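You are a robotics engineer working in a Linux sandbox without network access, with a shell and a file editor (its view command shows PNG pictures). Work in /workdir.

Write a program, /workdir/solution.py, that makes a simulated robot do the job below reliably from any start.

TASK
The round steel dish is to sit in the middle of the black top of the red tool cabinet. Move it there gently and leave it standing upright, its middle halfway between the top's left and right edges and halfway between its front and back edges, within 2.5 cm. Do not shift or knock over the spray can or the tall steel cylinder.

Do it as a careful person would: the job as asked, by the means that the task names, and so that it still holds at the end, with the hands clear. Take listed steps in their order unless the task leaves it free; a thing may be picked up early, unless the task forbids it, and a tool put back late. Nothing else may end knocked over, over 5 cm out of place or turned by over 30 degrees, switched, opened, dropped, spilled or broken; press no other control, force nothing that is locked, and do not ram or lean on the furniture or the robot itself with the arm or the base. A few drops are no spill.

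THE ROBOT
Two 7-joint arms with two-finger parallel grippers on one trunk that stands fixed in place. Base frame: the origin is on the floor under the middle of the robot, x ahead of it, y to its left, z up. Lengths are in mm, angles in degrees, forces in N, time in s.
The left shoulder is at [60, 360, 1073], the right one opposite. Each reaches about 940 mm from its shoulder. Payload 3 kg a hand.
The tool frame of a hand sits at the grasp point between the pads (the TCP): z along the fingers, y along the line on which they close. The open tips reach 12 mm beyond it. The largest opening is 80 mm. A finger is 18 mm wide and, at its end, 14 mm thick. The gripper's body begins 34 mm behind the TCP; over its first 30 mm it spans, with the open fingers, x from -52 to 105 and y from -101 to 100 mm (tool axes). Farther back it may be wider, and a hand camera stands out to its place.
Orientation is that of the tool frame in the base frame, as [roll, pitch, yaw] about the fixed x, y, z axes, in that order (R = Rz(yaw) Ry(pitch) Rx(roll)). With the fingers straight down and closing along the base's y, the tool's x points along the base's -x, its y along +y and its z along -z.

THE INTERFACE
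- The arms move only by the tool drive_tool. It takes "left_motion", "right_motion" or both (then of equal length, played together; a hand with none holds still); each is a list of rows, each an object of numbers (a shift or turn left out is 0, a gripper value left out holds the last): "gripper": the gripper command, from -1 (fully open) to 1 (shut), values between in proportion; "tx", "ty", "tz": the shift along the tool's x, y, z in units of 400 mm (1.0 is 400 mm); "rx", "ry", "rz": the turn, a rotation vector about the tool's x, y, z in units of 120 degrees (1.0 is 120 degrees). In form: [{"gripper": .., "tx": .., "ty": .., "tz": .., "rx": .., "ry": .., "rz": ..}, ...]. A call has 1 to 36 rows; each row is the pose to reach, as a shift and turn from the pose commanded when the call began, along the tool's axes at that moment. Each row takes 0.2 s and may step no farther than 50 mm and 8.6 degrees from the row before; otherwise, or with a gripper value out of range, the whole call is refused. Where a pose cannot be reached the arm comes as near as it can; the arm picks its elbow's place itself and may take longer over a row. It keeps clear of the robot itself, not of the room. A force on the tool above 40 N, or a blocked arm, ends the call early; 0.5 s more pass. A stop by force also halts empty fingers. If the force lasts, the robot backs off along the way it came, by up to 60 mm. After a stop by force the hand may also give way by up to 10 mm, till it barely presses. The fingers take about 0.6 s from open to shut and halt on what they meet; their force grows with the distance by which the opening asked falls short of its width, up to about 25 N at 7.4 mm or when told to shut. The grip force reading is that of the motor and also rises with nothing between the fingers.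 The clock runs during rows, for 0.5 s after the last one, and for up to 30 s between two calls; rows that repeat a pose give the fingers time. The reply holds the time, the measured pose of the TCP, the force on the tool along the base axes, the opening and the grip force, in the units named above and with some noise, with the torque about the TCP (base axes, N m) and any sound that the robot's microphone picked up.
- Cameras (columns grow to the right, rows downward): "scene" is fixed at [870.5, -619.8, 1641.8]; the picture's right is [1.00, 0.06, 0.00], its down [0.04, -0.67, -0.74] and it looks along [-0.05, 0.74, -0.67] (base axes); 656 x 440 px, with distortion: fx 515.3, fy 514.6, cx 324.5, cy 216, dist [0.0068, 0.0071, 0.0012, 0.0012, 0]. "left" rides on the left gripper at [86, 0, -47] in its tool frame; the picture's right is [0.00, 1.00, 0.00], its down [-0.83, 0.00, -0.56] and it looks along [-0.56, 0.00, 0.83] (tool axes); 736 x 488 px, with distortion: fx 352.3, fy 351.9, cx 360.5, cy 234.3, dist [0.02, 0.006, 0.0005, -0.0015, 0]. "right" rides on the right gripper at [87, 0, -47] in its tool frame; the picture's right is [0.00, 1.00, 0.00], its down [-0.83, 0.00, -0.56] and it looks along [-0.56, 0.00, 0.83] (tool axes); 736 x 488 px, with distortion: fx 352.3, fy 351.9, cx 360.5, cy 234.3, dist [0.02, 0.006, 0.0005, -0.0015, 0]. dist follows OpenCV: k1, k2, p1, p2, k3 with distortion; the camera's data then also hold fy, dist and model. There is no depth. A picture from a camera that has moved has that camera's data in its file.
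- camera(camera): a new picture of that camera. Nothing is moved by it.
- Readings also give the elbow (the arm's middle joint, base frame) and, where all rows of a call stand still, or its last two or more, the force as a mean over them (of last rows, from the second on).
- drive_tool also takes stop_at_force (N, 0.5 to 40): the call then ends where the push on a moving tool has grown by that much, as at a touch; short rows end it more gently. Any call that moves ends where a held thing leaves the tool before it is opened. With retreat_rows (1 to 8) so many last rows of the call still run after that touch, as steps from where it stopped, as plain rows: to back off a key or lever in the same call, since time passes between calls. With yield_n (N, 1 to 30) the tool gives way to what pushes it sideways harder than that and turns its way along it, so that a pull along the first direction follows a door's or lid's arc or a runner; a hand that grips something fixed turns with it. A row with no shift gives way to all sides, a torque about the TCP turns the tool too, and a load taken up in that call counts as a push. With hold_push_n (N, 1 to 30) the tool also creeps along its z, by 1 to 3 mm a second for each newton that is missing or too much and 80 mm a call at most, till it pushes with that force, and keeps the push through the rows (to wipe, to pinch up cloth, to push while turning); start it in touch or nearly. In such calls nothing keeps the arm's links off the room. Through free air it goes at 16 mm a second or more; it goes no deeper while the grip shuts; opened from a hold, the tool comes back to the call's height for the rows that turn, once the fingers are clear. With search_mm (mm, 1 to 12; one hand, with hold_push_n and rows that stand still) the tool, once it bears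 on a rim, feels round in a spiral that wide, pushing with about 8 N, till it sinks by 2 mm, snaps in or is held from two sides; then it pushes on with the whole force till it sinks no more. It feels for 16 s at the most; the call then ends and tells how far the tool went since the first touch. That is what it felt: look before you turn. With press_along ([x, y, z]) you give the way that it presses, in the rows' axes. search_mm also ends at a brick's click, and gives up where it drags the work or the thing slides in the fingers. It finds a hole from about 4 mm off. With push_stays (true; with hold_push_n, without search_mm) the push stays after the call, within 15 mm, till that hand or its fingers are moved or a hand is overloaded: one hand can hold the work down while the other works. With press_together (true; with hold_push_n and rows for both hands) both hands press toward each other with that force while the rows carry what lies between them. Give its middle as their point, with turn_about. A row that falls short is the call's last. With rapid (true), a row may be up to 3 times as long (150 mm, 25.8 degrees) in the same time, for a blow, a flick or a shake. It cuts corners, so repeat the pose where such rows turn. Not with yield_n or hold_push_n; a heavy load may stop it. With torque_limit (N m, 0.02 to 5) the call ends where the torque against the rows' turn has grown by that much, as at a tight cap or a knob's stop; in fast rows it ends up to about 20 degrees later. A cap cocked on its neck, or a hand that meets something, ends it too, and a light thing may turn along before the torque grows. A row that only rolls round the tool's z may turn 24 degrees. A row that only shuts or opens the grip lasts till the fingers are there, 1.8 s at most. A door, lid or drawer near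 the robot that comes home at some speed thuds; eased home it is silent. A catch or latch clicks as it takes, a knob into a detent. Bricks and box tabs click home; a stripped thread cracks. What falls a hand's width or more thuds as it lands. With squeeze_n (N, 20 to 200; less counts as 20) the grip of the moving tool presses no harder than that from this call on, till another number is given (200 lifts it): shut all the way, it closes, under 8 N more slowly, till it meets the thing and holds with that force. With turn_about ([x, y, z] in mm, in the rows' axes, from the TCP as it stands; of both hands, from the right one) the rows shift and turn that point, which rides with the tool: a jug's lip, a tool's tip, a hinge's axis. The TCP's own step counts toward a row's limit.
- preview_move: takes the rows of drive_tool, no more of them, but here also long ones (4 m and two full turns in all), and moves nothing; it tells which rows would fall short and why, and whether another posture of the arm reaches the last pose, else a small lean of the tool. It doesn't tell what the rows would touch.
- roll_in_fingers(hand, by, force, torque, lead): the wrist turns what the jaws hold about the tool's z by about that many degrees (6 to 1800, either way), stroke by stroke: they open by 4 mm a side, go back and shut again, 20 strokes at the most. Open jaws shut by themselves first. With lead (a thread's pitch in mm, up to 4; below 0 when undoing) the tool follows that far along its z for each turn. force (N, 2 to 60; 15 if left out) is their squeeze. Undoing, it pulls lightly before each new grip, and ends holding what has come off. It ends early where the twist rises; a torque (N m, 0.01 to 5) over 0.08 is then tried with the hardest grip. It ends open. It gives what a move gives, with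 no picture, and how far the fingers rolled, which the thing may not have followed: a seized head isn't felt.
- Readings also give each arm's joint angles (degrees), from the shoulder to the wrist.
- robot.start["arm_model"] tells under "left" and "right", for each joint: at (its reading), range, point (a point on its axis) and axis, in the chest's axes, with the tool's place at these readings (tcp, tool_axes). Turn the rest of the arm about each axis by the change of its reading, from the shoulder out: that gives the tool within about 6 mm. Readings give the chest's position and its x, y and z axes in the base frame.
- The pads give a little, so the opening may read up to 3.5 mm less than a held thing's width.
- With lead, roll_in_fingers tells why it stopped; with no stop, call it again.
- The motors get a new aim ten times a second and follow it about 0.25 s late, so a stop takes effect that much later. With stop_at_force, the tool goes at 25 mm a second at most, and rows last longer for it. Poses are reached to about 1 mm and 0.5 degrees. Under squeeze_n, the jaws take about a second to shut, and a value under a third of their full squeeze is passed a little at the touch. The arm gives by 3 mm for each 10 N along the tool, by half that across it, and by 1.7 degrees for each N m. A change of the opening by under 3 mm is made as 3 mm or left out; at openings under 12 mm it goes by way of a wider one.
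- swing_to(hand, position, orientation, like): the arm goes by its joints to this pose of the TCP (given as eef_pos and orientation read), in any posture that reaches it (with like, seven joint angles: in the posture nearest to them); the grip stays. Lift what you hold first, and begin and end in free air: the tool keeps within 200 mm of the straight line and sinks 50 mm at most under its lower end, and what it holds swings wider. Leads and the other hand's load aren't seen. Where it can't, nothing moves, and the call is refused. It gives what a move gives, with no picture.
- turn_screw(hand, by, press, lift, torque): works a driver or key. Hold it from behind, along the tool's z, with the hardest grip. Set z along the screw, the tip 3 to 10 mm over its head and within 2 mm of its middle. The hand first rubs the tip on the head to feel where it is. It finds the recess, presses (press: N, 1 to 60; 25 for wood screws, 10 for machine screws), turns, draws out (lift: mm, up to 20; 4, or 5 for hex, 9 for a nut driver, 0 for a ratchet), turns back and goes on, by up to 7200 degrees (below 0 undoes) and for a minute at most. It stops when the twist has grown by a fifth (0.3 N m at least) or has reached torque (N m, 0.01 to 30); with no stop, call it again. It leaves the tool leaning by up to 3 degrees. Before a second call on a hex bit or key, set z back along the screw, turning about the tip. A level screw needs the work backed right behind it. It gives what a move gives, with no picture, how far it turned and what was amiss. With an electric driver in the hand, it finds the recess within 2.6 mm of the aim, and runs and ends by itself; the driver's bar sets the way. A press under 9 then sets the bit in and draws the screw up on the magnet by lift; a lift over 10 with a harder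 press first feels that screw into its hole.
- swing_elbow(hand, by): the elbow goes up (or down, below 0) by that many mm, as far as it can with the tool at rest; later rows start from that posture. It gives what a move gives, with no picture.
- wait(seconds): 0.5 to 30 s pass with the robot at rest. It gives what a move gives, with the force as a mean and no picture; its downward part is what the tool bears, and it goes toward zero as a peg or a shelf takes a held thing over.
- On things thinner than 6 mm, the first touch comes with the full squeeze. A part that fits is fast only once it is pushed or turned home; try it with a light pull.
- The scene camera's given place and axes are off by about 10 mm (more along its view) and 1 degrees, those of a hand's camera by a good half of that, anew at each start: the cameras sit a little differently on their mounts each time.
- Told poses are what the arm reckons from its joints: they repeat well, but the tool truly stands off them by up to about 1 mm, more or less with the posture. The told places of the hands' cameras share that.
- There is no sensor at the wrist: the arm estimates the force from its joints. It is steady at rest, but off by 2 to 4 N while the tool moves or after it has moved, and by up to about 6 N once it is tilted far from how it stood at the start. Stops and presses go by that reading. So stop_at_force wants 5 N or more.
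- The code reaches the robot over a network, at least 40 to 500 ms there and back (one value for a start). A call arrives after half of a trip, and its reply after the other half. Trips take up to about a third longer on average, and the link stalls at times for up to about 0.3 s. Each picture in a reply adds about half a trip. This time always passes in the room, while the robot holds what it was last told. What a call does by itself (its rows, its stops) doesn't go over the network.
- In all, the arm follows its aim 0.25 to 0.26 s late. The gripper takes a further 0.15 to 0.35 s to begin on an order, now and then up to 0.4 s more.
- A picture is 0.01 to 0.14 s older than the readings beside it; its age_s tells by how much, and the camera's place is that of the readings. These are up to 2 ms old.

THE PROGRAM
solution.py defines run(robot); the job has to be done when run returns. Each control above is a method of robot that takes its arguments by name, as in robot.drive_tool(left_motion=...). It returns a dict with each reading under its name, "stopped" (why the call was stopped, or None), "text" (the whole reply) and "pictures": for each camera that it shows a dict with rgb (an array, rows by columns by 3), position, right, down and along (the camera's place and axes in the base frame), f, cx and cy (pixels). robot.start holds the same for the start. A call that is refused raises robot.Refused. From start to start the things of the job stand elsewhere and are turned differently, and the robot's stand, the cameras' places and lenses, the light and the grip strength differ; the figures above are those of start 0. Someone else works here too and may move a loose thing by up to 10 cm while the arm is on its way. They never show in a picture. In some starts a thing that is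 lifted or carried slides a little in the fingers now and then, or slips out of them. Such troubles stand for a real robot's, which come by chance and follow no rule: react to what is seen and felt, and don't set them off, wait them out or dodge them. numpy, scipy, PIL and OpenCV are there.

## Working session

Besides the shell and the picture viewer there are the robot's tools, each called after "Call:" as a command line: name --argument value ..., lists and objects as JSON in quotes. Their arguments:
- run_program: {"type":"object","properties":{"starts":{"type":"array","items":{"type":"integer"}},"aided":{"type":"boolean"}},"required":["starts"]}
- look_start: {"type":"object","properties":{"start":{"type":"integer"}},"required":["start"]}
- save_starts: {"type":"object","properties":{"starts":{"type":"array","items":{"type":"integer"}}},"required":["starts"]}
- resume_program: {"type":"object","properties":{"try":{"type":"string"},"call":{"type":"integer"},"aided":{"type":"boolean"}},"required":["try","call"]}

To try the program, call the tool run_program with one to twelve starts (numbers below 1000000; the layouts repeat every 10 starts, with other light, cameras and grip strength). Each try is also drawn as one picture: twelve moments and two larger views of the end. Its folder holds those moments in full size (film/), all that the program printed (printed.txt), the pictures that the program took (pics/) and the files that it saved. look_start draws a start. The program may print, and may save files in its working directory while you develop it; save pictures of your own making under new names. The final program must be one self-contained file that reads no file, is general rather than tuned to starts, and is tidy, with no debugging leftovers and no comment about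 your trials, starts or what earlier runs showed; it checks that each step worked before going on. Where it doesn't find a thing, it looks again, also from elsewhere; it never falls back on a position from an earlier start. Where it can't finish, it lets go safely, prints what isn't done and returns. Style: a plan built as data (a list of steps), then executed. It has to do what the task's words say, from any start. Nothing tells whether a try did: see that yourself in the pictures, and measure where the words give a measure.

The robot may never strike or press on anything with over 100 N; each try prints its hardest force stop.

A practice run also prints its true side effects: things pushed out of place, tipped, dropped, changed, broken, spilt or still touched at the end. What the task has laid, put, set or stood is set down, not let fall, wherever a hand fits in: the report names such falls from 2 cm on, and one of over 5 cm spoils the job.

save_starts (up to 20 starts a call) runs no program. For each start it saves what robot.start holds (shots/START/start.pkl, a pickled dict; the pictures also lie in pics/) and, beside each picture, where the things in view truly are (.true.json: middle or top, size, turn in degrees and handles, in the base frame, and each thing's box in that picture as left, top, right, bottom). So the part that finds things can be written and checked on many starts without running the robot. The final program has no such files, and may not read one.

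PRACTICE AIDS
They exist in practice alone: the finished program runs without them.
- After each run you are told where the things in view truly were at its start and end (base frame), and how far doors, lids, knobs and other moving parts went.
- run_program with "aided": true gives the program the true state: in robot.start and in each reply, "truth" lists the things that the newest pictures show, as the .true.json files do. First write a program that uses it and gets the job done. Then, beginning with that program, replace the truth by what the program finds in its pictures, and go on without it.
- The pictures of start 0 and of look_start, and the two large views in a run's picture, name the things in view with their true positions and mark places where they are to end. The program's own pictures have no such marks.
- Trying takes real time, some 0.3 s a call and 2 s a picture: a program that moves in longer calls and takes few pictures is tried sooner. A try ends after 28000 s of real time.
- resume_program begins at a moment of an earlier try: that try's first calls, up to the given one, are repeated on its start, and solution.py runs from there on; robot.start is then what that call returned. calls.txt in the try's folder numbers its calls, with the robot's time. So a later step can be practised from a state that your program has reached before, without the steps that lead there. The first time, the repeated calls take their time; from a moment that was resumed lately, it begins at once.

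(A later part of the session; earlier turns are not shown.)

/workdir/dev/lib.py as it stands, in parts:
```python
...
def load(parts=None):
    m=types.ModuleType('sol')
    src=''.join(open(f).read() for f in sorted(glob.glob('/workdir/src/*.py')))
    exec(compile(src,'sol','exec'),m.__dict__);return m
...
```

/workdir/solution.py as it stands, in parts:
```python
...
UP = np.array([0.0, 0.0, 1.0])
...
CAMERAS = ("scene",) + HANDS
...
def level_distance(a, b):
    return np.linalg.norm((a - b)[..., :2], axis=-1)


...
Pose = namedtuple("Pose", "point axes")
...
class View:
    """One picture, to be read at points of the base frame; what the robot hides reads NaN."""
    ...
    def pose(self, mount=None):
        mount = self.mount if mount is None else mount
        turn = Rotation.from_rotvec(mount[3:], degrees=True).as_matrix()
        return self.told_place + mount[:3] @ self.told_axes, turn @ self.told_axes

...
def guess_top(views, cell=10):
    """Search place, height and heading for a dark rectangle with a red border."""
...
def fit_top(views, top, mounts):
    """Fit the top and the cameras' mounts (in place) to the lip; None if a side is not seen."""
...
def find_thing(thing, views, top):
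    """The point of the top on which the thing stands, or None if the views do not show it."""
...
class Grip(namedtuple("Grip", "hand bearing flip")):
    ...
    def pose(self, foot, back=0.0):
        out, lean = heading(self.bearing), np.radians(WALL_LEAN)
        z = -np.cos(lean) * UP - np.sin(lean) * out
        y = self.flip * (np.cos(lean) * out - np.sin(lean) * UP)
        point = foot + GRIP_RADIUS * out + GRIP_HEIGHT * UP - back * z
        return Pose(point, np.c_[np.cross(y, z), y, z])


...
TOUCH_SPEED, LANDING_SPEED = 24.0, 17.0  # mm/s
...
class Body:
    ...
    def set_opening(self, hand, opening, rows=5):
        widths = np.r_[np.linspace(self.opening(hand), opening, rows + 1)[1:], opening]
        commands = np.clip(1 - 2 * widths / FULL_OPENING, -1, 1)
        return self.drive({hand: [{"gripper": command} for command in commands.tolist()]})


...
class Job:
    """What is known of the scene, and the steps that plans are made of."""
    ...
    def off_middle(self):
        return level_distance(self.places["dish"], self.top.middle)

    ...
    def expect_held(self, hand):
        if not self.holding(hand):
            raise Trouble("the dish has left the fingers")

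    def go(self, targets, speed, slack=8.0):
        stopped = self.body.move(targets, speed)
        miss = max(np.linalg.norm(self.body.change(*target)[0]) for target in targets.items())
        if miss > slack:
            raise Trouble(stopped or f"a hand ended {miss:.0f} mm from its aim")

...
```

Call:
run_program --starts '[21350,32461,43572,54683,65794,76805,87916,98027,109138,120249]'

```text
start 21350: the program ran to its end; ended at 47 s after 28 calls; force stops 0; side effects: none; picture: runs/009_start21350/film.png
truly, at the start (base frame, mm): steel parts dish middle [826.0, -40.0, 981.0], turned 82.0 degrees; tool cabinet top top [850.0, 100.0, 960.0], turned -90.0 degrees; penetrating oil can middle [1009.0, 33.0, 1041.0], turned -103.0 degrees; bush drift middle [780.0, 299.0, 1017.0], turned 24.0 degrees; press ram middle [800.0, -570.0, 1133.0], slid to -0.0 (shut 0.0, open 45.0)
truly, at the end (base frame, mm): steel parts dish middle [853.0, 105.0, 981.0], turned 87.0 degrees; tool cabinet top top [850.0, 100.0, 960.0], turned -90.0 degrees; penetrating oil can middle [1009.0, 33.0, 1041.0], turned -103.0 degrees; bush drift middle [780.0, 299.0, 1017.0], turned 24.0 degrees
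truly, parts that move: press ram slides from 0 (shut) to 45 (open) mm: -0 at the start, -0 to -0 on the way, -0 at the end; top tool cabinet drawer slides from 0 (shut) to 375 (open) mm: 0 at the start, 0 to 0 on the way, 0 at the end; second tool cabinet drawer slides from 0 (shut) to 375 (open) mm: 0 at the start, 0 to 0 on the way, 0 at the end; third tool cabinet drawer slides from 0 (shut) to 375 (open) mm: 0 at the start, 0 to 0 on the way, 0 at the end; fourth tool cabinet drawer slides from 0 (shut) to 375 (open) mm: 0 at the start, 0 to 0 on the way, 0 at the end
Done: the dish stands 7 mm from the middle of the top.

start 32461: the program ran to its end; ended at 45 s after 27 calls; force stops 0; side effects: none; picture: runs/009_start32461/film.png
truly, at the start (base frame, mm): steel parts dish middle [757.0, 5.0, 981.0], turned -112.0 degrees; tool cabinet top top [800.0, 150.0, 960.0], turned -90.0 degrees; penetrating oil can middle [915.0, -128.0, 1041.0], turned -97.0 degrees; bush drift middle [687.0, 313.0, 1017.0], turned -39.0 degrees; lid middle [915.0, -128.0, 1113.0], turned -97.0 degrees; press ram middle [750.0, -520.0, 1133.0], slid to -0.0 (shut 0.0, open 45.0); top tool cabinet drawer middle [701.0, 150.0, 872.0], slid to 0.0 (shut 0.0, open 375.0)
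truly, at the end (base frame, mm): steel parts dish middle [798.0, 151.0, 981.0], turned -110.0 degrees; tool cabinet top top [800.0, 150.0, 960.0], turned -90.0 degrees; penetrating oil can middle [915.0, -128.0, 1041.0], turned -97.0 degrees; bush drift middle [687.0, 313.0, 1017.0], turned -39.0 degrees
truly, parts that move: press ram slides from 0 (shut) to 45 (open) mm: -0 at the start, -0 to -0 on the way, -0 at the end; top tool cabinet drawer slides from 0 (shut) to 375 (open) mm: 0 at the start, 0 to 0 on the way, 0 at the end; second tool cabinet drawer slides from 0 (shut) to 375 (open) mm: 0 at the start, 0 to 0 on the way, 0 at the end; third tool cabinet drawer slides from 0 (shut) to 375 (open) mm: 0 at the start, 0 to 0 on the way, 0 at the end; fourth tool cabinet drawer slides from 0 (shut) to 375 (open) mm: 0 at the start, 0 to 0 on the way, 0 at the end
Done: the dish stands 4 mm from the middle of the top.

start 43572: the program ran to its end; ended at 46 s after 27 calls; force stops 0; side effects: none; picture: runs/009_start43572/film.png
truly, at the start (base frame, mm): steel parts dish middle [783.0, -14.0, 981.0], turned -1.0 degrees; tool cabinet top top [800.0, 150.0, 960.0], turned -90.0 degrees; penetrating oil can middle [945.0, 82.0, 1041.0], turned -21.0 degrees; bush drift middle [790.0, 448.0, 1017.0], turned 60.0 degrees; press ram middle [750.0, -520.0, 1133.0], slid to -0.0 (shut 0.0, open 45.0); lid middle [945.0, 82.0, 1113.0], turned -21.0 degrees
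truly, at the end (base frame, mm): steel parts dish middle [796.0, 144.0, 981.0], turned -6.0 degrees; tool cabinet top top [800.0, 150.0, 960.0], turned -90.0 degrees; penetrating oil can middle [945.0, 82.0, 1041.0], turned -21.0 degrees; bush drift middle [790.0, 448.0, 1017.0], turned 60.0 degrees
truly, parts that move: press ram slides from 0 (shut) to 45 (open) mm: -0 at the start, -0 to -0 on the way, -0 at the end; top tool cabinet drawer slides from 0 (shut) to 375 (open) mm: 0 at the start, 0 to 0 on the way, 0 at the end; second tool cabinet drawer slides from 0 (shut) to 375 (open) mm: 0 at the start, 0 to 0 on the way, 0 at the end; third tool cabinet drawer slides from 0 (shut) to 375 (open) mm: 0 at the start, 0 to 0 on the way, 0 at the end; fourth tool cabinet drawer slides from 0 (shut) to 375 (open) mm: 0 at the start, 0 to 0 on the way, 0 at the end
Done: the dish stands 7 mm from the middle of the top.

start 54683: the program ran to its end; ended at 68 s after 44 calls; force stops 0; side effects: none; picture: runs/009_start54683/film.png
truly, at the start (base frame, mm): steel parts dish middle [658.0, -28.0, 981.0], turned 147.0 degrees; tool cabinet top top [800.0, 200.0, 960.0], turned -90.0 degrees; penetrating oil can middle [982.0, 59.0, 1041.0], turned -66.0 degrees; bush drift middle [877.0, 451.0, 1017.0], turned 135.0 degrees; top tool cabinet drawer middle [701.0, 200.0, 872.0], slid to 0.0 (shut 0.0, open 375.0); press ram middle [750.0, -470.0, 1133.0], slid to -0.0 (shut 0.0, open 45.0)
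truly, at the end (base frame, mm): steel parts dish middle [804.0, 192.0, 981.0], turned 146.0 degrees; tool cabinet top top [800.0, 200.0, 960.0], turned -90.0 degrees; penetrating oil can middle [982.0, 59.0, 1041.0], turned -66.0 degrees; bush drift middle [877.0, 451.0, 1017.0], turned 135.0 degrees
truly, parts that move: top tool cabinet drawer slides from 0 (shut) to 375 (open) mm: 0 at the start, 0 to 0 on the way, 0 at the end; press ram slides from 0 (shut) to 45 (open) mm: -0 at the start, -0 to -0 on the way, -0 at the end; sun gear bush slides from 0 (shut) to 15 (open) mm: 0 at the start, 0 to 0 on the way, 0 at the end; second tool cabinet drawer slides from 0 (shut) to 375 (open) mm: 0 at the start, 0 to 0 on the way, 0 at the end; third tool cabinet drawer slides from 0 (shut) to 375 (open) mm: 0 at the start, 0 to 0 on the way, 0 at the end; fourth tool cabinet drawer slides from 0 (shut) to 375 (open) mm: 0 at the start, 0 to 0 on the way, 0 at the end
Could not check the scene from near: the dish stands 70 mm from where it was
Done: the dish stands 7 mm from the middle of the top.

start 65794: the program ran to its end; ended at 66 s after 43 calls; force stops 0; side effects: none; picture: runs/009_start65794/film.png
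truly, at the start (base frame, mm): steel parts dish middle [663.0, 31.0, 981.0], turned 162.0 degrees; tool cabinet top top [800.0, 100.0, 960.0], turned -90.0 degrees; penetrating oil can middle [946.0, -112.0, 1041.0], turned -34.0 degrees; bush drift middle [733.0, 302.0, 1017.0], turned 157.0 degrees; top tool cabinet drawer middle [701.0, 100.0, 872.0], slid to 0.0 (shut 0.0, open 375.0)
truly, at the end (base frame, mm): steel parts dish middle [798.0, 102.0, 981.0], turned 166.0 degrees; tool cabinet top top [800.0, 100.0, 960.0], turned -90.0 degrees; penetrating oil can middle [946.0, -112.0, 1041.0], turned -34.0 degrees; bush drift middle [733.0, 302.0, 1017.0], turned 157.0 degrees
truly, parts that move: top tool cabinet drawer slides from 0 (shut) to 375 (open) mm: 0 at the start, 0 to 0 on the way, 0 at the end; second tool cabinet drawer slides from 0 (shut) to 375 (open) mm: 0 at the start, 0 to 0 on the way, 0 at the end; third tool cabinet drawer slides from 0 (shut) to 375 (open) mm: 0 at the start, 0 to 0 on the way, 0 at the end; fourth tool cabinet drawer slides from 0 (shut) to 375 (open) mm: 0 at the start, 0 to 0 on the way, 0 at the end
Could not check the scene from near: the dish stands 59 mm from where it was
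Done: the dish stands 2 mm from the middle of the top.

start 76805: the program ran to its end; ended at 51 s after 28 calls; force stops 0; side effects: none; picture: runs/009_start76805/film.png
truly, at the start (base frame, mm): steel parts dish middle [722.0, 8.0, 981.0], turned -165.0 degrees; tool cabinet top top [850.0, 150.0, 960.0], turned -90.0 degrees; penetrating oil can middle [967.0, -28.0, 1041.0], turned -160.0 degrees; bush drift middle [674.0, 320.0, 1017.0], turned 54.0 degrees; press ram middle [800.0, -520.0, 1133.0], slid to -0.0 (shut 0.0, open 45.0)
truly, at the end (base frame, mm): steel parts dish middle [851.0, 151.0, 981.0], turned -163.0 degrees; tool cabinet top top [850.0, 150.0, 960.0], turned -90.0 degrees; penetrating oil can middle [967.0, -28.0, 1041.0], turned -160.0 degrees; bush drift middle [674.0, 320.0, 1017.0], turned 54.0 degrees
truly, parts that move: press ram slides from 0 (shut) to 45 (open) mm: -0 at the start, -0 to -0 on the way, -0 at the end; top tool cabinet drawer slides from 0 (shut) to 375 (open) mm: 0 at the start, 0 to 0 on the way, 0 at the end; second tool cabinet drawer slides from 0 (shut) to 375 (open) mm: 0 at the start, 0 to 0 on the way, 0 at the end; third tool cabinet drawer slides from 0 (shut) to 375 (open) mm: 0 at the start, 0 to 0 on the way, 0 at the end; fourth tool cabinet drawer slides from 0 (shut) to 375 (open) mm: 0 at the start, 0 to 0 on the way, 0 at the end
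Done: the dish stands 3 mm from the middle of the top.

start 87916: the program ran to its end; ended at 32 s after 20 calls; force stops 0; side effects: none; picture: runs/009_start87916/film.png
truly, at the start (base frame, mm): steel parts dish middle [721.0, 177.0, 981.0], turned 92.0 degrees; tool cabinet top top [800.0, 150.0, 960.0], turned -90.0 degrees; penetrating oil can middle [931.0, 205.0, 1041.0], turned 178.0 degrees; bush drift middle [656.0, 374.0, 1017.0], turned -177.0 degrees; lid middle [931.0, 205.0, 1113.0], turned 178.0 degrees; top tool cabinet drawer middle [701.0, 150.0, 872.0], slid to 0.0 (shut 0.0, open 375.0)
truly, at the end (base frame, mm): steel parts dish middle [797.0, 156.0, 981.0], turned 88.0 degrees; tool cabinet top top [800.0, 150.0, 960.0], turned -90.0 degrees; penetrating oil can middle [931.0, 205.0, 1041.0], turned 178.0 degrees; bush drift middle [656.0, 374.0, 1017.0], turned -177.0 degrees
truly, parts that move: top tool cabinet drawer slides from 0 (shut) to 375 (open) mm: 0 at the start, 0 to 0 on the way, 0 at the end; press ram slides from 0 (shut) to 45 (open) mm: -0 at the start, -0 to -0 on the way, -0 at the end; second tool cabinet drawer slides from 0 (shut) to 375 (open) mm: 0 at the start, 0 to 0 on the way, 0 at the end; third tool cabinet drawer slides from 0 (shut) to 375 (open) mm: 0 at the start, 0 to 0 on the way, 0 at the end
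Could not check the scene from near: the dish stands 80 mm from where it was
Done: the dish stands 8 mm from the middle of the top.

start 98027: the program ran to its end; ended at 71 s after 43 calls; force stops 0; side effects: none; picture: runs/009_start98027/film.png
truly, at the start (base frame, mm): steel parts dish middle [769.0, -11.0, 981.0], turned 65.0 degrees; tool cabinet top top [850.0, 200.0, 960.0], turned -90.0 degrees; penetrating oil can middle [929.0, -28.0, 1041.0], turned -44.0 degrees; bush drift middle [868.0, 372.0, 1017.0], turned -57.0 degrees; press ram middle [800.0, -470.0, 1133.0], slid to -0.0 (shut 0.0, open 45.0); top tool cabinet drawer middle [751.0, 200.0, 872.0], slid to 0.0 (shut 0.0, open 375.0); sun gear bush middle [580.0, -540.0, 945.0], slid to 0.0 (shut 0.0, open 15.0); lid middle [929.0, -28.0, 1113.0], turned -44.0 degrees; sun gear middle [580.0, -540.0, 920.0], turned -90.0 degrees
truly, at the end (base frame, mm): steel parts dish middle [849.0, 200.0, 981.0], turned 69.0 degrees; tool cabinet top top [850.0, 200.0, 960.0], turned -90.0 degrees; penetrating oil can middle [929.0, -28.0, 1041.0], turned -44.0 degrees; bush drift middle [868.0, 372.0, 1017.0], turned -57.0 degrees
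truly, parts that move: press ram slides from 0 (shut) to 45 (open) mm: -0 at the start, -0 to -0 on the way, -0 at the end; top tool cabinet drawer slides from 0 (shut) to 375 (open) mm: 0 at the start, 0 to 0 on the way, 0 at the end; sun gear bush slides from 0 (shut) to 15 (open) mm: 0 at the start, 0 to 0 on the way, 0 at the end; second tool cabinet drawer slides from 0 (shut) to 375 (open) mm: 0 at the start, 0 to 0 on the way, 0 at the end; third tool cabinet drawer slides from 0 (shut) to 375 (open) mm: 0 at the start, 0 to 0 on the way, 0 at the end; fourth tool cabinet drawer slides from 0 (shut) to 375 (open) mm: 0 at the start, 0 to 0 on the way, 0 at the end
Could not check the scene from near: the dish stands 56 mm from where it was
Done: the dish stands 2 mm from the middle of the top.

start 109138: the program ran to its end; ended at 76 s after 44 calls; force stops 0; side effects: none; picture: runs/009_start109138/film.png
truly, at the start (base frame, mm): steel parts dish middle [816.0, 40.0, 981.0], turned -39.0 degrees; tool cabinet top top [850.0, 200.0, 960.0], turned -90.0 degrees; penetrating oil can middle [1036.0, 164.0, 1041.0], turned 47.0 degrees; bush drift middle [731.0, 366.0, 1017.0], turned 21.0 degrees; top tool cabinet drawer middle [751.0, 200.0, 872.0], slid to 0.0 (shut 0.0, open 375.0); press ram middle [800.0, -470.0, 1133.0], slid to -0.0 (shut 0.0, open 45.0)
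truly, at the end (base frame, mm): steel parts dish middle [853.0, 201.0, 981.0], turned -32.0 degrees; tool cabinet top top [850.0, 200.0, 960.0], turned -90.0 degrees; penetrating oil can middle [1036.0, 164.0, 1041.0], turned 47.0 degrees; bush drift middle [731.0, 366.0, 1017.0], turned 21.0 degrees
truly, parts that move: top tool cabinet drawer slides from 0 (shut) to 375 (open) mm: 0 at the start, 0 to 0 on the way, 0 at the end; press ram slides from 0 (shut) to 45 (open) mm: -0 at the start, -0 to -0 on the way, -0 at the end; second tool cabinet drawer slides from 0 (shut) to 375 (open) mm: 0 at the start, 0 to 0 on the way, 0 at the end; third tool cabinet drawer slides from 0 (shut) to 375 (open) mm: 0 at the start, 0 to 0 on the way, 0 at the end; fourth tool cabinet drawer slides from 0 (shut) to 375 (open) mm: 0 at the start, 0 to 0 on the way, 0 at the end
Could not check the scene from near: the dish stands 82 mm from where it was
Done: the dish stands 4 mm from the middle of the top.

start 120249: the program ran to its end; ended at 45 s after 27 calls; force stops 0; side effects: none; picture: runs/009_start120249/film.png
truly, at the start (base frame, mm): steel parts dish middle [807.0, -46.0, 981.0], turned -72.0 degrees; tool cabinet top top [800.0, 150.0, 960.0], turned -90.0 degrees; penetrating oil can middle [978.0, -8.0, 1041.0], turned -104.0 degrees; bush drift middle [604.0, 366.0, 1017.0], turned -62.0 degrees; top tool cabinet drawer middle [701.0, 150.0, 872.0], slid to 0.0 (shut 0.0, open 375.0); lid middle [978.0, -8.0, 1113.0], turned -104.0 degrees; second tool cabinet drawer middle [701.0, 150.0, 779.0], slid to 0.0 (shut 0.0, open 375.0)
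truly, at the end (base frame, mm): steel parts dish middle [801.0, 149.0, 981.0], turned -71.0 degrees; tool cabinet top top [800.0, 150.0, 960.0], turned -90.0 degrees; penetrating oil can middle [978.0, -8.0, 1041.0], turned -104.0 degrees; bush drift middle [604.0, 366.0, 1017.0], turned -62.0 degrees
truly, parts that move: top tool cabinet drawer slides from 0 (shut) to 375 (open) mm: 0 at the start, 0 to 0 on the way, 0 at the end; second tool cabinet drawer slides from 0 (shut) to 375 (open) mm: 0 at the start, 0 to 0 on the way, 0 at the end; press ram slides from 0 (shut) to 45 (open) mm: -0 at the start, -0 to -0 on the way, -0 at the end; third tool cabinet drawer slides from 0 (shut) to 375 (open) mm: 0 at the start, 0 to 0 on the way, 0 at the end; fourth tool cabinet drawer slides from 0 (shut) to 375 (open) mm: 0 at the start, 0 to 0 on the way, 0 at the end
Done: the dish stands 2 mm from the middle of the top.
```

View /workdir/runs/009_start87916/film.png

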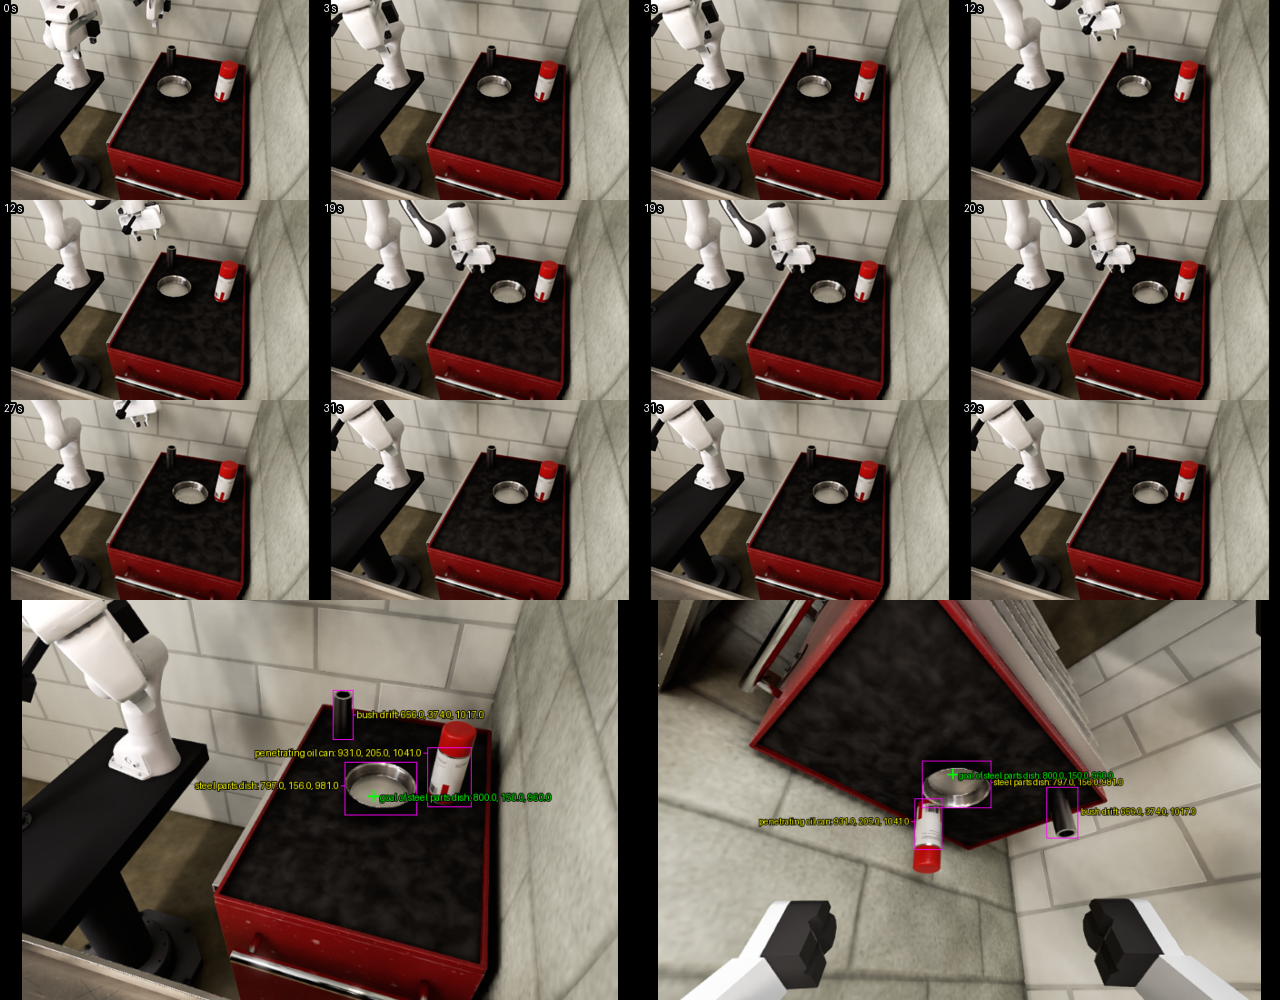

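Call:
run_program --starts '[231760,342871,453982,565093,676104,787215,898326,909437,310548,421659]'

```text
start 231760: the program ran to its end; ended at 70 s after 43 calls; force stops 0; side effects: none; picture: runs/010_start231760/film.png
truly, at the start (base frame, mm): steel parts dish middle [826.0, -40.0, 981.0], turned 82.0 degrees; tool cabinet top top [850.0, 100.0, 960.0], turned -90.0 degrees; penetrating oil can middle [1009.0, 33.0, 1041.0], turned -103.0 degrees; bush drift middle [780.0, 299.0, 1017.0], turned 24.0 degrees
truly, at the end (base frame, mm): steel parts dish middle [849.0, 100.0, 981.0], turned 90.0 degrees; tool cabinet top top [850.0, 100.0, 960.0], turned -90.0 degrees; penetrating oil can middle [1009.0, 33.0, 1041.0], turned -103.0 degrees; bush drift middle [780.0, 299.0, 1017.0], turned 24.0 degrees
truly, parts that move: top tool cabinet drawer slides from 0 (shut) to 375 (open) mm: 0 at the start, 0 to 0 on the way, 0 at the end; second tool cabinet drawer slides from 0 (shut) to 375 (open) mm: 0 at the start, 0 to 0 on the way, 0 at the end; third tool cabinet drawer slides from 0 (shut) to 375 (open) mm: 0 at the start, 0 to 0 on the way, 0 at the end; fourth tool cabinet drawer slides from 0 (shut) to 375 (open) mm: 0 at the start, 0 to 0 on the way, 0 at the end
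Could not check the scene from near: the dish stands 83 mm from where it was
Done: the dish stands 0 mm from the middle of the top.

start 342871: the program ran to its end; ended at 62 s after 43 calls; force stops 0; side effects: none; picture: runs/010_start342871/film.png
truly, at the start (base frame, mm): steel parts dish middle [757.0, 5.0, 981.0], turned -112.0 degrees; tool cabinet top top [800.0, 150.0, 960.0], turned -90.0 degrees; penetrating oil can middle [915.0, -128.0, 1041.0], turned -97.0 degrees; bush drift middle [687.0, 313.0, 1017.0], turned -39.0 degrees; lid middle [915.0, -128.0, 1113.0], turned -97.0 degrees; press ram middle [750.0, -520.0, 1133.0], slid to -0.0 (shut 0.0, open 45.0); top tool cabinet drawer middle [701.0, 150.0, 872.0], slid to 0.0 (shut 0.0, open 375.0); slotted anvil middle [752.0, -520.0, 941.0], turned to 0.0 degrees (shut 0.0, open 360.0)
truly, at the end (base frame, mm): steel parts dish middle [798.0, 152.0, 981.0], turned -109.0 degrees; tool cabinet top top [800.0, 150.0, 960.0], turned -90.0 degrees; penetrating oil can middle [915.0, -128.0, 1041.0], turned -97.0 degrees; bush drift middle [687.0, 313.0, 1017.0], turned -39.0 degrees
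truly, parts that move: press ram slides from 0 (shut) to 45 (open) mm: -0 at the start, -0 to -0 on the way, -0 at the end; top tool cabinet drawer slides from 0 (shut) to 375 (open) mm: 0 at the start, 0 to 0 on the way, 0 at the end; slotted anvil turns from 0 (shut) to 360 (open) degrees: 0 at the start, 0 to 0 on the way, 0 at the end; second tool cabinet drawer slides from 0 (shut) to 375 (open) mm: 0 at the start, 0 to 0 on the way, 0 at the end; third tool cabinet drawer slides from 0 (shut) to 375 (open) mm: 0 at the start, 0 to 0 on the way, 0 at the end; fourth tool cabinet drawer slides from 0 (shut) to 375 (open) mm: 0 at the start, 0 to 0 on the way, 0 at the end
Could not check the scene from near: the dish stands 61 mm from where it was
Done: the dish stands 4 mm from the middle of the top.

start 453982: the program ran to its end; ended at 45 s after 28 calls; force stops 0; side effects: none; picture: runs/010_start453982/film.png
truly, at the start (base frame, mm): steel parts dish middle [783.0, -14.0, 981.0], turned -1.0 degrees; tool cabinet top top [800.0, 150.0, 960.0], turned -90.0 degrees; penetrating oil can middle [945.0, 82.0, 1041.0], turned -21.0 degrees; bush drift middle [790.0, 448.0, 1017.0], turned 60.0 degrees; top tool cabinet drawer middle [701.0, 150.0, 872.0], slid to 0.0 (shut 0.0, open 375.0); press ram middle [750.0, -520.0, 1133.0], slid to -0.0 (shut 0.0, open 45.0); lid middle [945.0, 82.0, 1113.0], turned -21.0 degrees
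truly, at the end (base frame, mm): steel parts dish middle [801.0, 140.0, 981.0], turned -5.0 degrees; tool cabinet top top [800.0, 150.0, 960.0], turned -90.0 degrees; penetrating oil can middle [945.0, 82.0, 1041.0], turned -21.0 degrees; bush drift middle [790.0, 448.0, 1017.0], turned 60.0 degrees
truly, parts that move: top tool cabinet drawer slides from 0 (shut) to 375 (open) mm: 0 at the start, 0 to 0 on the way, 0 at the end; press ram slides from 0 (shut) to 45 (open) mm: -0 at the start, -0 to -0 on the way, -0 at the end; second tool cabinet drawer slides from 0 (shut) to 375 (open) mm: 0 at the start, 0 to 0 on the way, 0 at the end; third tool cabinet drawer slides from 0 (shut) to 375 (open) mm: 0 at the start, 0 to 0 on the way, 0 at the end; fourth tool cabinet drawer slides from 0 (shut) to 375 (open) mm: 0 at the start, 0 to 0 on the way, 0 at the end
Done: the dish stands 8 mm from the middle of the top.

start 565093: the program ran to its end; ended at 74 s after 44 calls; force stops 0; side effects: none; picture: runs/010_start565093/film.png
truly, at the start (base frame, mm): steel parts dish middle [658.0, -28.0, 981.0], turned 147.0 degrees; tool cabinet top top [800.0, 200.0, 960.0], turned -90.0 degrees; penetrating oil can middle [982.0, 59.0, 1041.0], turned -66.0 degrees; bush drift middle [877.0, 451.0, 1017.0], turned 135.0 degrees; press ram middle [750.0, -470.0, 1133.0], slid to -0.0 (shut 0.0, open 45.0); slotted anvil middle [752.0, -470.0, 941.0], turned to 0.0 degrees (shut 0.0, open 360.0); top tool cabinet drawer middle [701.0, 200.0, 872.0], slid to 0.0 (shut 0.0, open 375.0)
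truly, at the end (base frame, mm): steel parts dish middle [802.0, 192.0, 981.0], turned 146.0 degrees; tool cabinet top top [800.0, 200.0, 960.0], turned -90.0 degrees; penetrating oil can middle [982.0, 59.0, 1041.0], turned -66.0 degrees; bush drift middle [877.0, 451.0, 1017.0], turned 135.0 degrees
truly, parts that move: press ram slides from 0 (shut) to 45 (open) mm: -0 at the start, -0 to -0 on the way, -0 at the end; slotted anvil turns from 0 (shut) to 360 (open) degrees: 0 at the start, 0 to 0 on the way, 0 at the end; top tool cabinet drawer slides from 0 (shut) to 375 (open) mm: 0 at the start, 0 to 0 on the way, 0 at the end; sun gear bush slides from 0 (shut) to 15 (open) mm: 0 at the start, 0 to 0 on the way, 0 at the end; second tool cabinet drawer slides from 0 (shut) to 375 (open) mm: 0 at the start, 0 to 0 on the way, 0 at the end; third tool cabinet drawer slides from 0 (shut) to 375 (open) mm: 0 at the start, 0 to 0 on the way, 0 at the end; fourth tool cabinet drawer slides from 0 (shut) to 375 (open) mm: 0 at the start, 0 to 0 on the way, 0 at the end
Could not check the scene from near: the dish stands 102 mm from where it was
Done: the dish stands 8 mm from the middle of the top.

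start 676104: the program ran to its end; ended at 87 s after 43 calls; force stops 0; side effects: none; picture: runs/010_start676104/film.png
truly, at the start (base frame, mm): steel parts dish middle [663.0, 31.0, 981.0], turned 162.0 degrees; tool cabinet top top [800.0, 100.0, 960.0], turned -90.0 degrees; penetrating oil can middle [946.0, -112.0, 1041.0], turned -34.0 degrees; bush drift middle [733.0, 302.0, 1017.0], turned 158.0 degrees; lid middle [946.0, -112.0, 1113.0], turned -34.0 degrees; press ram middle [750.0, -570.0, 1133.0], slid to -0.0 (shut 0.0, open 45.0)
truly, at the end (base frame, mm): steel parts dish middle [796.0, 104.0, 981.0], turned 168.0 degrees; tool cabinet top top [800.0, 100.0, 960.0], turned -90.0 degrees; penetrating oil can middle [946.0, -112.0, 1041.0], turned -34.0 degrees; bush drift middle [733.0, 302.0, 1017.0], turned 158.0 degrees
truly, parts that move: press ram slides from 0 (shut) to 45 (open) mm: -0 at the start, -0 to -0 on the way, -0 at the end; top tool cabinet drawer slides from 0 (shut) to 375 (open) mm: 0 at the start, 0 to 0 on the way, 0 at the end; second tool cabinet drawer slides from 0 (shut) to 375 (open) mm: 0 at the start, 0 to 0 on the way, 0 at the end; third tool cabinet drawer slides from 0 (shut) to 375 (open) mm: 0 at the start, 0 to 0 on the way, 0 at the end; fourth tool cabinet drawer slides from 0 (shut) to 375 (open) mm: 0 at the start, 0 to 0 on the way, 0 at the end
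Could not check the scene from near: the dish stands 77 mm from where it was
Done: the dish stands 6 mm from the middle of the top.

start 787215: the program ran to its end; ended at 47 s after 28 calls; force stops 0; side effects: none; picture: runs/010_start787215/film.png
truly, at the start (base frame, mm): steel parts dish middle [722.0, 8.0, 981.0], turned -165.0 degrees; tool cabinet top top [850.0, 150.0, 960.0], turned -90.0 degrees; penetrating oil can middle [967.0, -28.0, 1041.0], turned -160.0 degrees; bush drift middle [674.0, 320.0, 1017.0], turned 54.0 degrees; top tool cabinet drawer middle [751.0, 150.0, 872.0], slid to 0.0 (shut 0.0, open 375.0); press ram middle [800.0, -520.0, 1133.0], slid to -0.0 (shut 0.0, open 45.0); lid middle [967.0, -28.0, 1113.0], turned -160.0 degrees
truly, at the end (base frame, mm): steel parts dish middle [851.0, 152.0, 981.0], turned -163.0 degrees; tool cabinet top top [850.0, 150.0, 960.0], turned -90.0 degrees; penetrating oil can middle [967.0, -28.0, 1041.0], turned -160.0 degrees; bush drift middle [674.0, 320.0, 1017.0], turned 54.0 degrees
truly, parts that move: top tool cabinet drawer slides from 0 (shut) to 375 (open) mm: 0 at the start, 0 to 0 on the way, 0 at the end; press ram slides from 0 (shut) to 45 (open) mm: -0 at the start, -0 to -0 on the way, -0 at the end; second tool cabinet drawer slides from 0 (shut) to 375 (open) mm: 0 at the start, 0 to 0 on the way, 0 at the end; third tool cabinet drawer slides from 0 (shut) to 375 (open) mm: 0 at the start, 0 to 0 on the way, 0 at the end; fourth tool cabinet drawer slides from 0 (shut) to 375 (open) mm: 0 at the start, 0 to 0 on the way, 0 at the end
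Done: the dish stands 4 mm from the middle of the top.

start 898326: the program ran to its end; ended at 82 s after 43 calls; force stops 0; side effects: none; picture: runs/010_start898326/film.png
truly, at the start (base frame, mm): steel parts dish middle [721.0, 177.0, 981.0], turned 92.0 degrees; tool cabinet top top [800.0, 150.0, 960.0], turned -90.0 degrees; penetrating oil can middle [931.0, 205.0, 1041.0], turned 178.0 degrees; bush drift middle [656.0, 374.0, 1017.0], turned -177.0 degrees; top tool cabinet drawer middle [701.0, 150.0, 872.0], slid to 0.0 (shut 0.0, open 375.0); press ram middle [750.0, -520.0, 1133.0], slid to -0.0 (shut 0.0, open 45.0); lid middle [931.0, 205.0, 1113.0], turned 178.0 degrees
truly, at the end (base frame, mm): steel parts dish middle [801.0, 149.0, 981.0], turned 96.0 degrees; tool cabinet top top [800.0, 150.0, 960.0], turned -90.0 degrees; penetrating oil can middle [931.0, 205.0, 1041.0], turned 178.0 degrees; bush drift middle [656.0, 374.0, 1017.0], turned -177.0 degrees
truly, parts that move: top tool cabinet drawer slides from 0 (shut) to 375 (open) mm: 0 at the start, 0 to 0 on the way, 0 at the end; press ram slides from 0 (shut) to 45 (open) mm: -0 at the start, -0 to -0 on the way, -0 at the end; second tool cabinet drawer slides from 0 (shut) to 375 (open) mm: 0 at the start, 0 to 0 on the way, 0 at the end; third tool cabinet drawer slides from 0 (shut) to 375 (open) mm: 0 at the start, 0 to 0 on the way, 0 at the end; fourth tool cabinet drawer slides from 0 (shut) to 375 (open) mm: 0 at the start, 0 to 0 on the way, 0 at the end
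Could not check the scene from near: the dish stands 97 mm from where it was
Done: the dish stands 2 mm from the middle of the top.

start 909437: the program ran to its end; ended at 71 s after 44 calls; force stops 0; side effects: none; picture: runs/010_start909437/film.png
truly, at the start (base frame, mm): steel parts dish middle [769.0, -11.0, 981.0], turned 65.0 degrees; tool cabinet top top [850.0, 200.0, 960.0], turned -90.0 degrees; penetrating oil can middle [929.0, -28.0, 1041.0], turned -44.0 degrees; bush drift middle [868.0, 372.0, 1017.0], turned -57.0 degrees; top tool cabinet drawer middle [751.0, 200.0, 872.0], slid to 0.0 (shut 0.0, open 375.0); press ram middle [800.0, -470.0, 1133.0], slid to -0.0 (shut 0.0, open 45.0)
truly, at the end (base frame, mm): steel parts dish middle [853.0, 201.0, 981.0], turned 74.0 degrees; tool cabinet top top [850.0, 200.0, 960.0], turned -90.0 degrees; penetrating oil can middle [929.0, -28.0, 1041.0], turned -44.0 degrees; bush drift middle [868.0, 372.0, 1017.0], turned -57.0 degrees
truly, parts that move: top tool cabinet drawer slides from 0 (shut) to 375 (open) mm: 0 at the start, 0 to 0 on the way, 0 at the end; press ram slides from 0 (shut) to 45 (open) mm: -0 at the start, -0 to -0 on the way, -0 at the end; second tool cabinet drawer slides from 0 (shut) to 375 (open) mm: 0 at the start, 0 to 0 on the way, 0 at the end; third tool cabinet drawer slides from 0 (shut) to 375 (open) mm: 0 at the start, 0 to 0 on the way, 0 at the end; fourth tool cabinet drawer slides from 0 (shut) to 375 (open) mm: 0 at the start, 0 to 0 on the way, 0 at the end
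Could not check the scene from near: the dish stands 97 mm from where it was
Done: the dish stands 4 mm from the middle of the top.

start 310548: the program ran to its end; ended at 117 s after 67 calls; force stops 0; side effects: none; picture: runs/010_start310548/film.png
truly, at the start (base frame, mm): steel parts dish middle [816.0, 40.0, 981.0], turned -39.0 degrees; tool cabinet top top [850.0, 200.0, 960.0], turned -90.0 degrees; penetrating oil can middle [1036.0, 164.0, 1041.0], turned 47.0 degrees; bush drift middle [731.0, 366.0, 1017.0], turned 21.0 degrees
truly, at the end (base frame, mm): steel parts dish middle [850.0, 202.0, 981.0], turned -29.0 degrees; tool cabinet top top [850.0, 200.0, 960.0], turned -90.0 degrees; penetrating oil can middle [1036.0, 164.0, 1041.0], turned 47.0 degrees; bush drift middle [731.0, 366.0, 1017.0], turned 21.0 degrees
truly, parts that move: top tool cabinet drawer slides from 0 (shut) to 375 (open) mm: 0 at the start, 0 to 0 on the way, 0 at the end; second tool cabinet drawer slides from 0 (shut) to 375 (open) mm: 0 at the start, 0 to 0 on the way, 0 at the end; third tool cabinet drawer slides from 0 (shut) to 375 (open) mm: 0 at the start, 0 to 0 on the way, 0 at the end; fourth tool cabinet drawer slides from 0 (shut) to 375 (open) mm: 0 at the start, 0 to 0 on the way, 0 at the end
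Could not check the scene from near: the dish stands 101 mm from where it was
Done: the dish stands 4 mm from the middle of the top.

start 421659: the program ran to its end; ended at 46 s after 27 calls; force stops 0; side effects: none; picture: runs/010_start421659/film.png
truly, at the start (base frame, mm): steel parts dish middle [807.0, -46.0, 981.0], turned -72.0 degrees; tool cabinet top top [800.0, 150.0, 960.0], turned -90.0 degrees; penetrating oil can middle [978.0, -8.0, 1041.0], turned -104.0 degrees; bush drift middle [604.0, 366.0, 1017.0], turned -62.0 degrees; press ram middle [750.0, -520.0, 1133.0], slid to -0.0 (shut 0.0, open 45.0); slotted anvil middle [752.0, -520.0, 941.0], turned to 0.0 degrees (shut 0.0, open 360.0)
truly, at the end (base frame, mm): steel parts dish middle [799.0, 155.0, 981.0], turned -68.0 degrees; tool cabinet top top [800.0, 150.0, 960.0], turned -90.0 degrees; penetrating oil can middle [978.0, -8.0, 1041.0], turned -104.0 degrees; bush drift middle [604.0, 366.0, 1017.0], turned -62.0 degrees
truly, parts that move: press ram slides from 0 (shut) to 45 (open) mm: -0 at the start, -0 to -0 on the way, -0 at the end; slotted anvil turns from 0 (shut) to 360 (open) degrees: 0 at the start, 0 to 0 on the way, 0 at the end; top tool cabinet drawer slides from 0 (shut) to 375 (open) mm: 0 at the start, 0 to 0 on the way, 0 at the end; second tool cabinet drawer slides from 0 (shut) to 375 (open) mm: 0 at the start, 0 to 0 on the way, 0 at the end; third tool cabinet drawer slides from 0 (shut) to 375 (open) mm: 0 at the start, 0 to 0 on the way, 0 at the end; fourth tool cabinet drawer slides from 0 (shut) to 375 (open) mm: 0 at the start, 0 to 0 on the way, 0 at the end
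Done: the dish stands 6 mm from the middle of the top.
```

```bash
cd /workdir && md5sum solution.py runs/010_start310548/solution.py && ls runs/010_start310548/pics | grep png | tr '\n' ' ' && python3 - <<'EOF'
from dev.lib import *
from dev.mont import mont
d='runs/010_start310548/pics/'
fs=sorted(glob.glob(d+'*.png'));groups=[]
for f in fs[3:]:
    if 'scene' in f: groups.append([])
    groups[-1].append(f)
m=np.zeros((3,6));V=[];top=None
def view(f):
    p=json.load(open(f[:-3]+'json'));p['rgb']=cv2.imread(f)[:,:,::-1];c=f.split('_')[-1][:-4]
    return S.View(c,p,m[S.CAMERAS.index(c)],np.zeros((0,4)))
V=[view(f) for f in fs[:3]];print()
for g in groups:
    v=[view(f) for f in g]
    if len(v)<3: continue
    V=V[:6]+V[6:][-9:]+v;top=S.fit_top(V,top or S.guess_top(V),m)
    p=S.find_thing('dish',v,top);print(g[0][-13:],top.middle.round(),None if p is None else (p[:2].round(),round(float(S.level_distance(p,top.middle)))))
EOF
```

```text
e8994397ebe9f1ce0961cd76acbf26cb  solution.py
e8994397ebe9f1ce0961cd76acbf26cb  runs/010_start310548/solution.py
000_left.png 000_right.png 000_scene.png 002_scene.png 003_left.png 004_right.png 008_scene.png 009_left.png 010_right.png 014_scene.png 015_left.png 016_right.png 021_scene.png 022_left.png 023_right.png 027_scene.png 028_left.png 029_right.png 033_scene.png 034_left.png 035_right.png 038_scene.png 039_right.png 052_scene.png 053_left.png 054_right.png 058_scene.png 059_left.png 060_right.png 064_scene.png 065_left.png 066_right.png 069_scene.png 070_right.png 081_scene.png 082_left.png 083_right.png 
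002_scene.png [848. 199. 961.] (array([814.,  39.]), 164)
008_scene.png [850. 197. 960.] (array([818.,  39.]), 161)
014_scene.png [850. 197. 959.] (array([740., -24.]), 248)
021_scene.png [851. 197. 959.] (array([740., -26.]), 250)
027_scene.png [850. 198. 958.] (array([740., -25.]), 250)
033_scene.png [849. 199. 958.] (array([739., -25.]), 250)
052_scene.png [850. 199. 957.] (array([854., 185.]), 15)
058_scene.png [850. 199. 958.] (array([854., 185.]), 15)
064_scene.png [850. 198. 958.] (array([854., 186.]), 13)
081_scene.png [851. 198. 958.] (array([853., 202.]), 4)
```

View /workdir/runs/010_start310548/film.png

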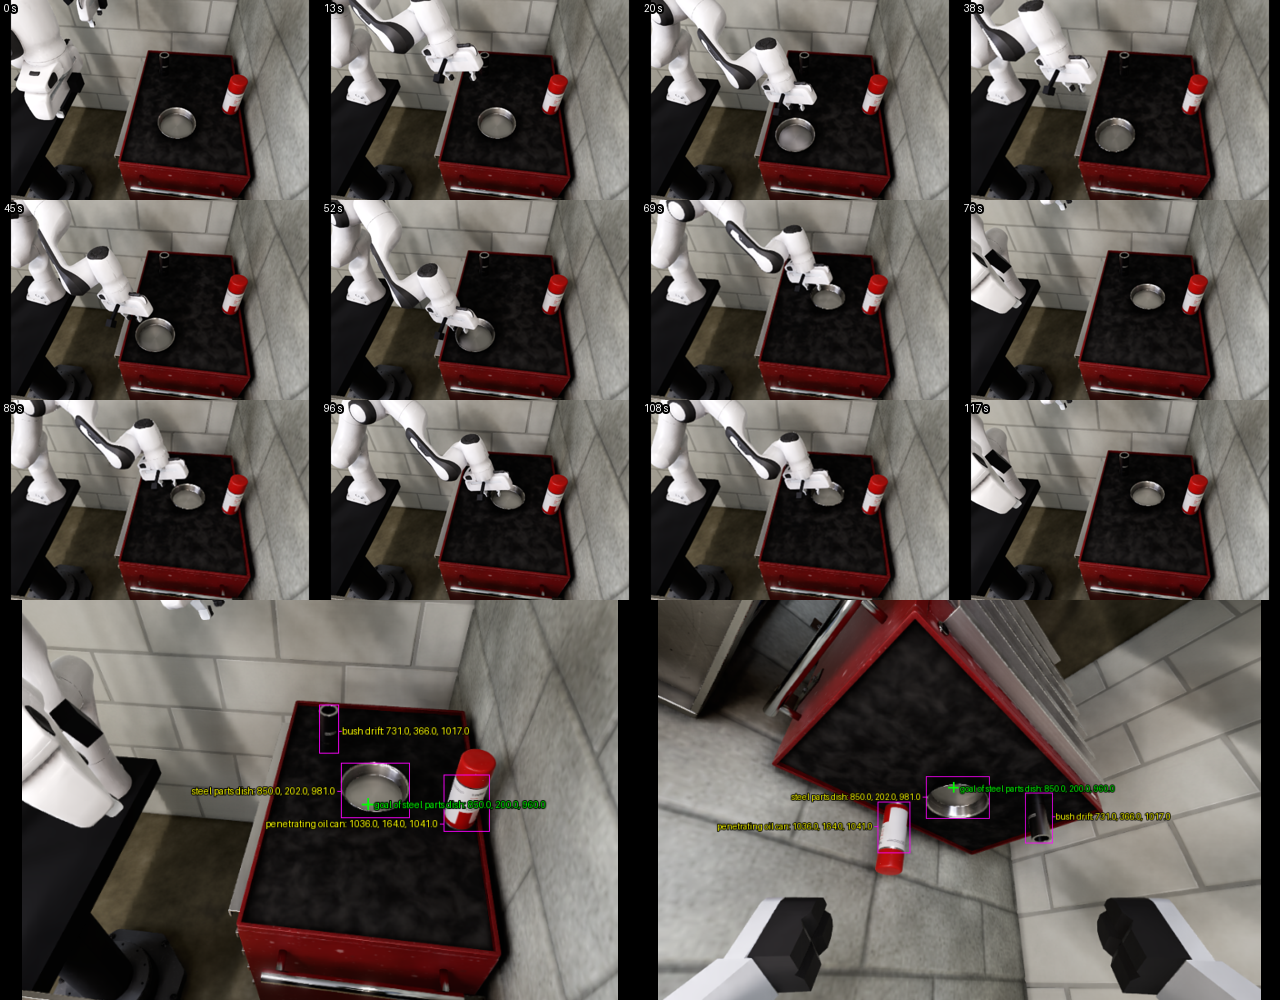

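Call:
run_program --starts '[6695,9088]' --aided true

```text
start 6695: the program ran to its end; ended at 77 s after 45 calls; force stops 0; side effects: none; picture: runs/011_start6695/film.png
truly, at the start (base frame, mm): steel parts dish middle [722.0, 8.0, 981.0], turned -165.0 degrees; tool cabinet top top [850.0, 150.0, 960.0], turned -90.0 degrees; penetrating oil can middle [967.0, -28.0, 1041.0], turned -160.0 degrees; bush drift middle [674.0, 320.0, 1017.0], turned 54.0 degrees; press ram middle [800.0, -520.0, 1133.0], slid to -0.0 (shut 0.0, open 45.0); lid middle [967.0, -28.0, 1113.0], turned -160.0 degrees
truly, at the end (base frame, mm): steel parts dish middle [853.0, 152.0, 981.0], turned -161.0 degrees; tool cabinet top top [850.0, 150.0, 960.0], turned -90.0 degrees; penetrating oil can middle [967.0, -28.0, 1041.0], turned -160.0 degrees; bush drift middle [674.0, 320.0, 1017.0], turned 54.0 degrees
truly, parts that move: press ram slides from 0 (shut) to 45 (open) mm: -0 at the start, -0 to -0 on the way, -0 at the end; top tool cabinet drawer slides from 0 (shut) to 375 (open) mm: 0 at the start, 0 to 0 on the way, 0 at the end; second tool cabinet drawer slides from 0 (shut) to 375 (open) mm: 0 at the start, 0 to 0 on the way, 0 at the end; third tool cabinet drawer slides from 0 (shut) to 375 (open) mm: 0 at the start, 0 to 0 on the way, 0 at the end; fourth tool cabinet drawer slides from 0 (shut) to 375 (open) mm: 0 at the start, 0 to 0 on the way, 0 at the end
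Could not check the scene from near: the dish stands 58 mm from where it was
Done: the dish stands 4 mm from the middle of the top.

start 9088: the program ran to its end; ended at 77 s after 44 calls; force stops 0; side effects: none; picture: runs/011_start9088/film.png
truly, at the start (base frame, mm): steel parts dish middle [816.0, 40.0, 981.0], turned -39.0 degrees; tool cabinet top top [850.0, 200.0, 960.0], turned -90.0 degrees; penetrating oil can middle [1036.0, 164.0, 1041.0], turned 47.0 degrees; bush drift middle [731.0, 366.0, 1017.0], turned 21.0 degrees; top tool cabinet drawer middle [751.0, 200.0, 872.0], slid to 0.0 (shut 0.0, open 375.0); press ram middle [800.0, -470.0, 1133.0], slid to -0.0 (shut 0.0, open 45.0)
truly, at the end (base frame, mm): steel parts dish middle [854.0, 200.0, 981.0], turned -34.0 degrees; tool cabinet top top [850.0, 200.0, 960.0], turned -90.0 degrees; penetrating oil can middle [1036.0, 164.0, 1041.0], turned 47.0 degrees; bush drift middle [731.0, 366.0, 1017.0], turned 21.0 degrees
truly, parts that move: top tool cabinet drawer slides from 0 (shut) to 375 (open) mm: 0 at the start, 0 to 0 on the way, 0 at the end; press ram slides from 0 (shut) to 45 (open) mm: -0 at the start, -0 to -0 on the way, -0 at the end; second tool cabinet drawer slides from 0 (shut) to 375 (open) mm: 0 at the start, 0 to 0 on the way, 0 at the end; third tool cabinet drawer slides from 0 (shut) to 375 (open) mm: 0 at the start, 0 to 0 on the way, 0 at the end; fourth tool cabinet drawer slides from 0 (shut) to 375 (open) mm: 0 at the start, 0 to 0 on the way, 0 at the end
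Could not check the scene from near: the dish stands 58 mm from where it was
Done: the dish stands 4 mm from the middle of the top.
```

```bash
cd /workdir && cp solution.py dev/final_solution.py && cat >> solution.py <<'EOF'


_once=[]
_car=Job.carry
def _carry(self,grip,foot=None):
    _car(self,grip,foot)
    if foot is not None and not _once:
        _once.append(1);h=grip.hand
        self.body.set_opening(h,14);p,a=self.body.pose(h)
        self.go({h:Pose(p+6*UP,a)},TOUCH_SPEED);self.body.set_opening(h,0)
        self.expect_held(h)
Job.carry=_carry
_fin=Job.is_finished
def _is(self):
    print('# off',round(self.off_middle()),'set down',self.was_set_down);return _fin(self)
Job.is_finished=_is
EOF
```

```text
(no output)
```

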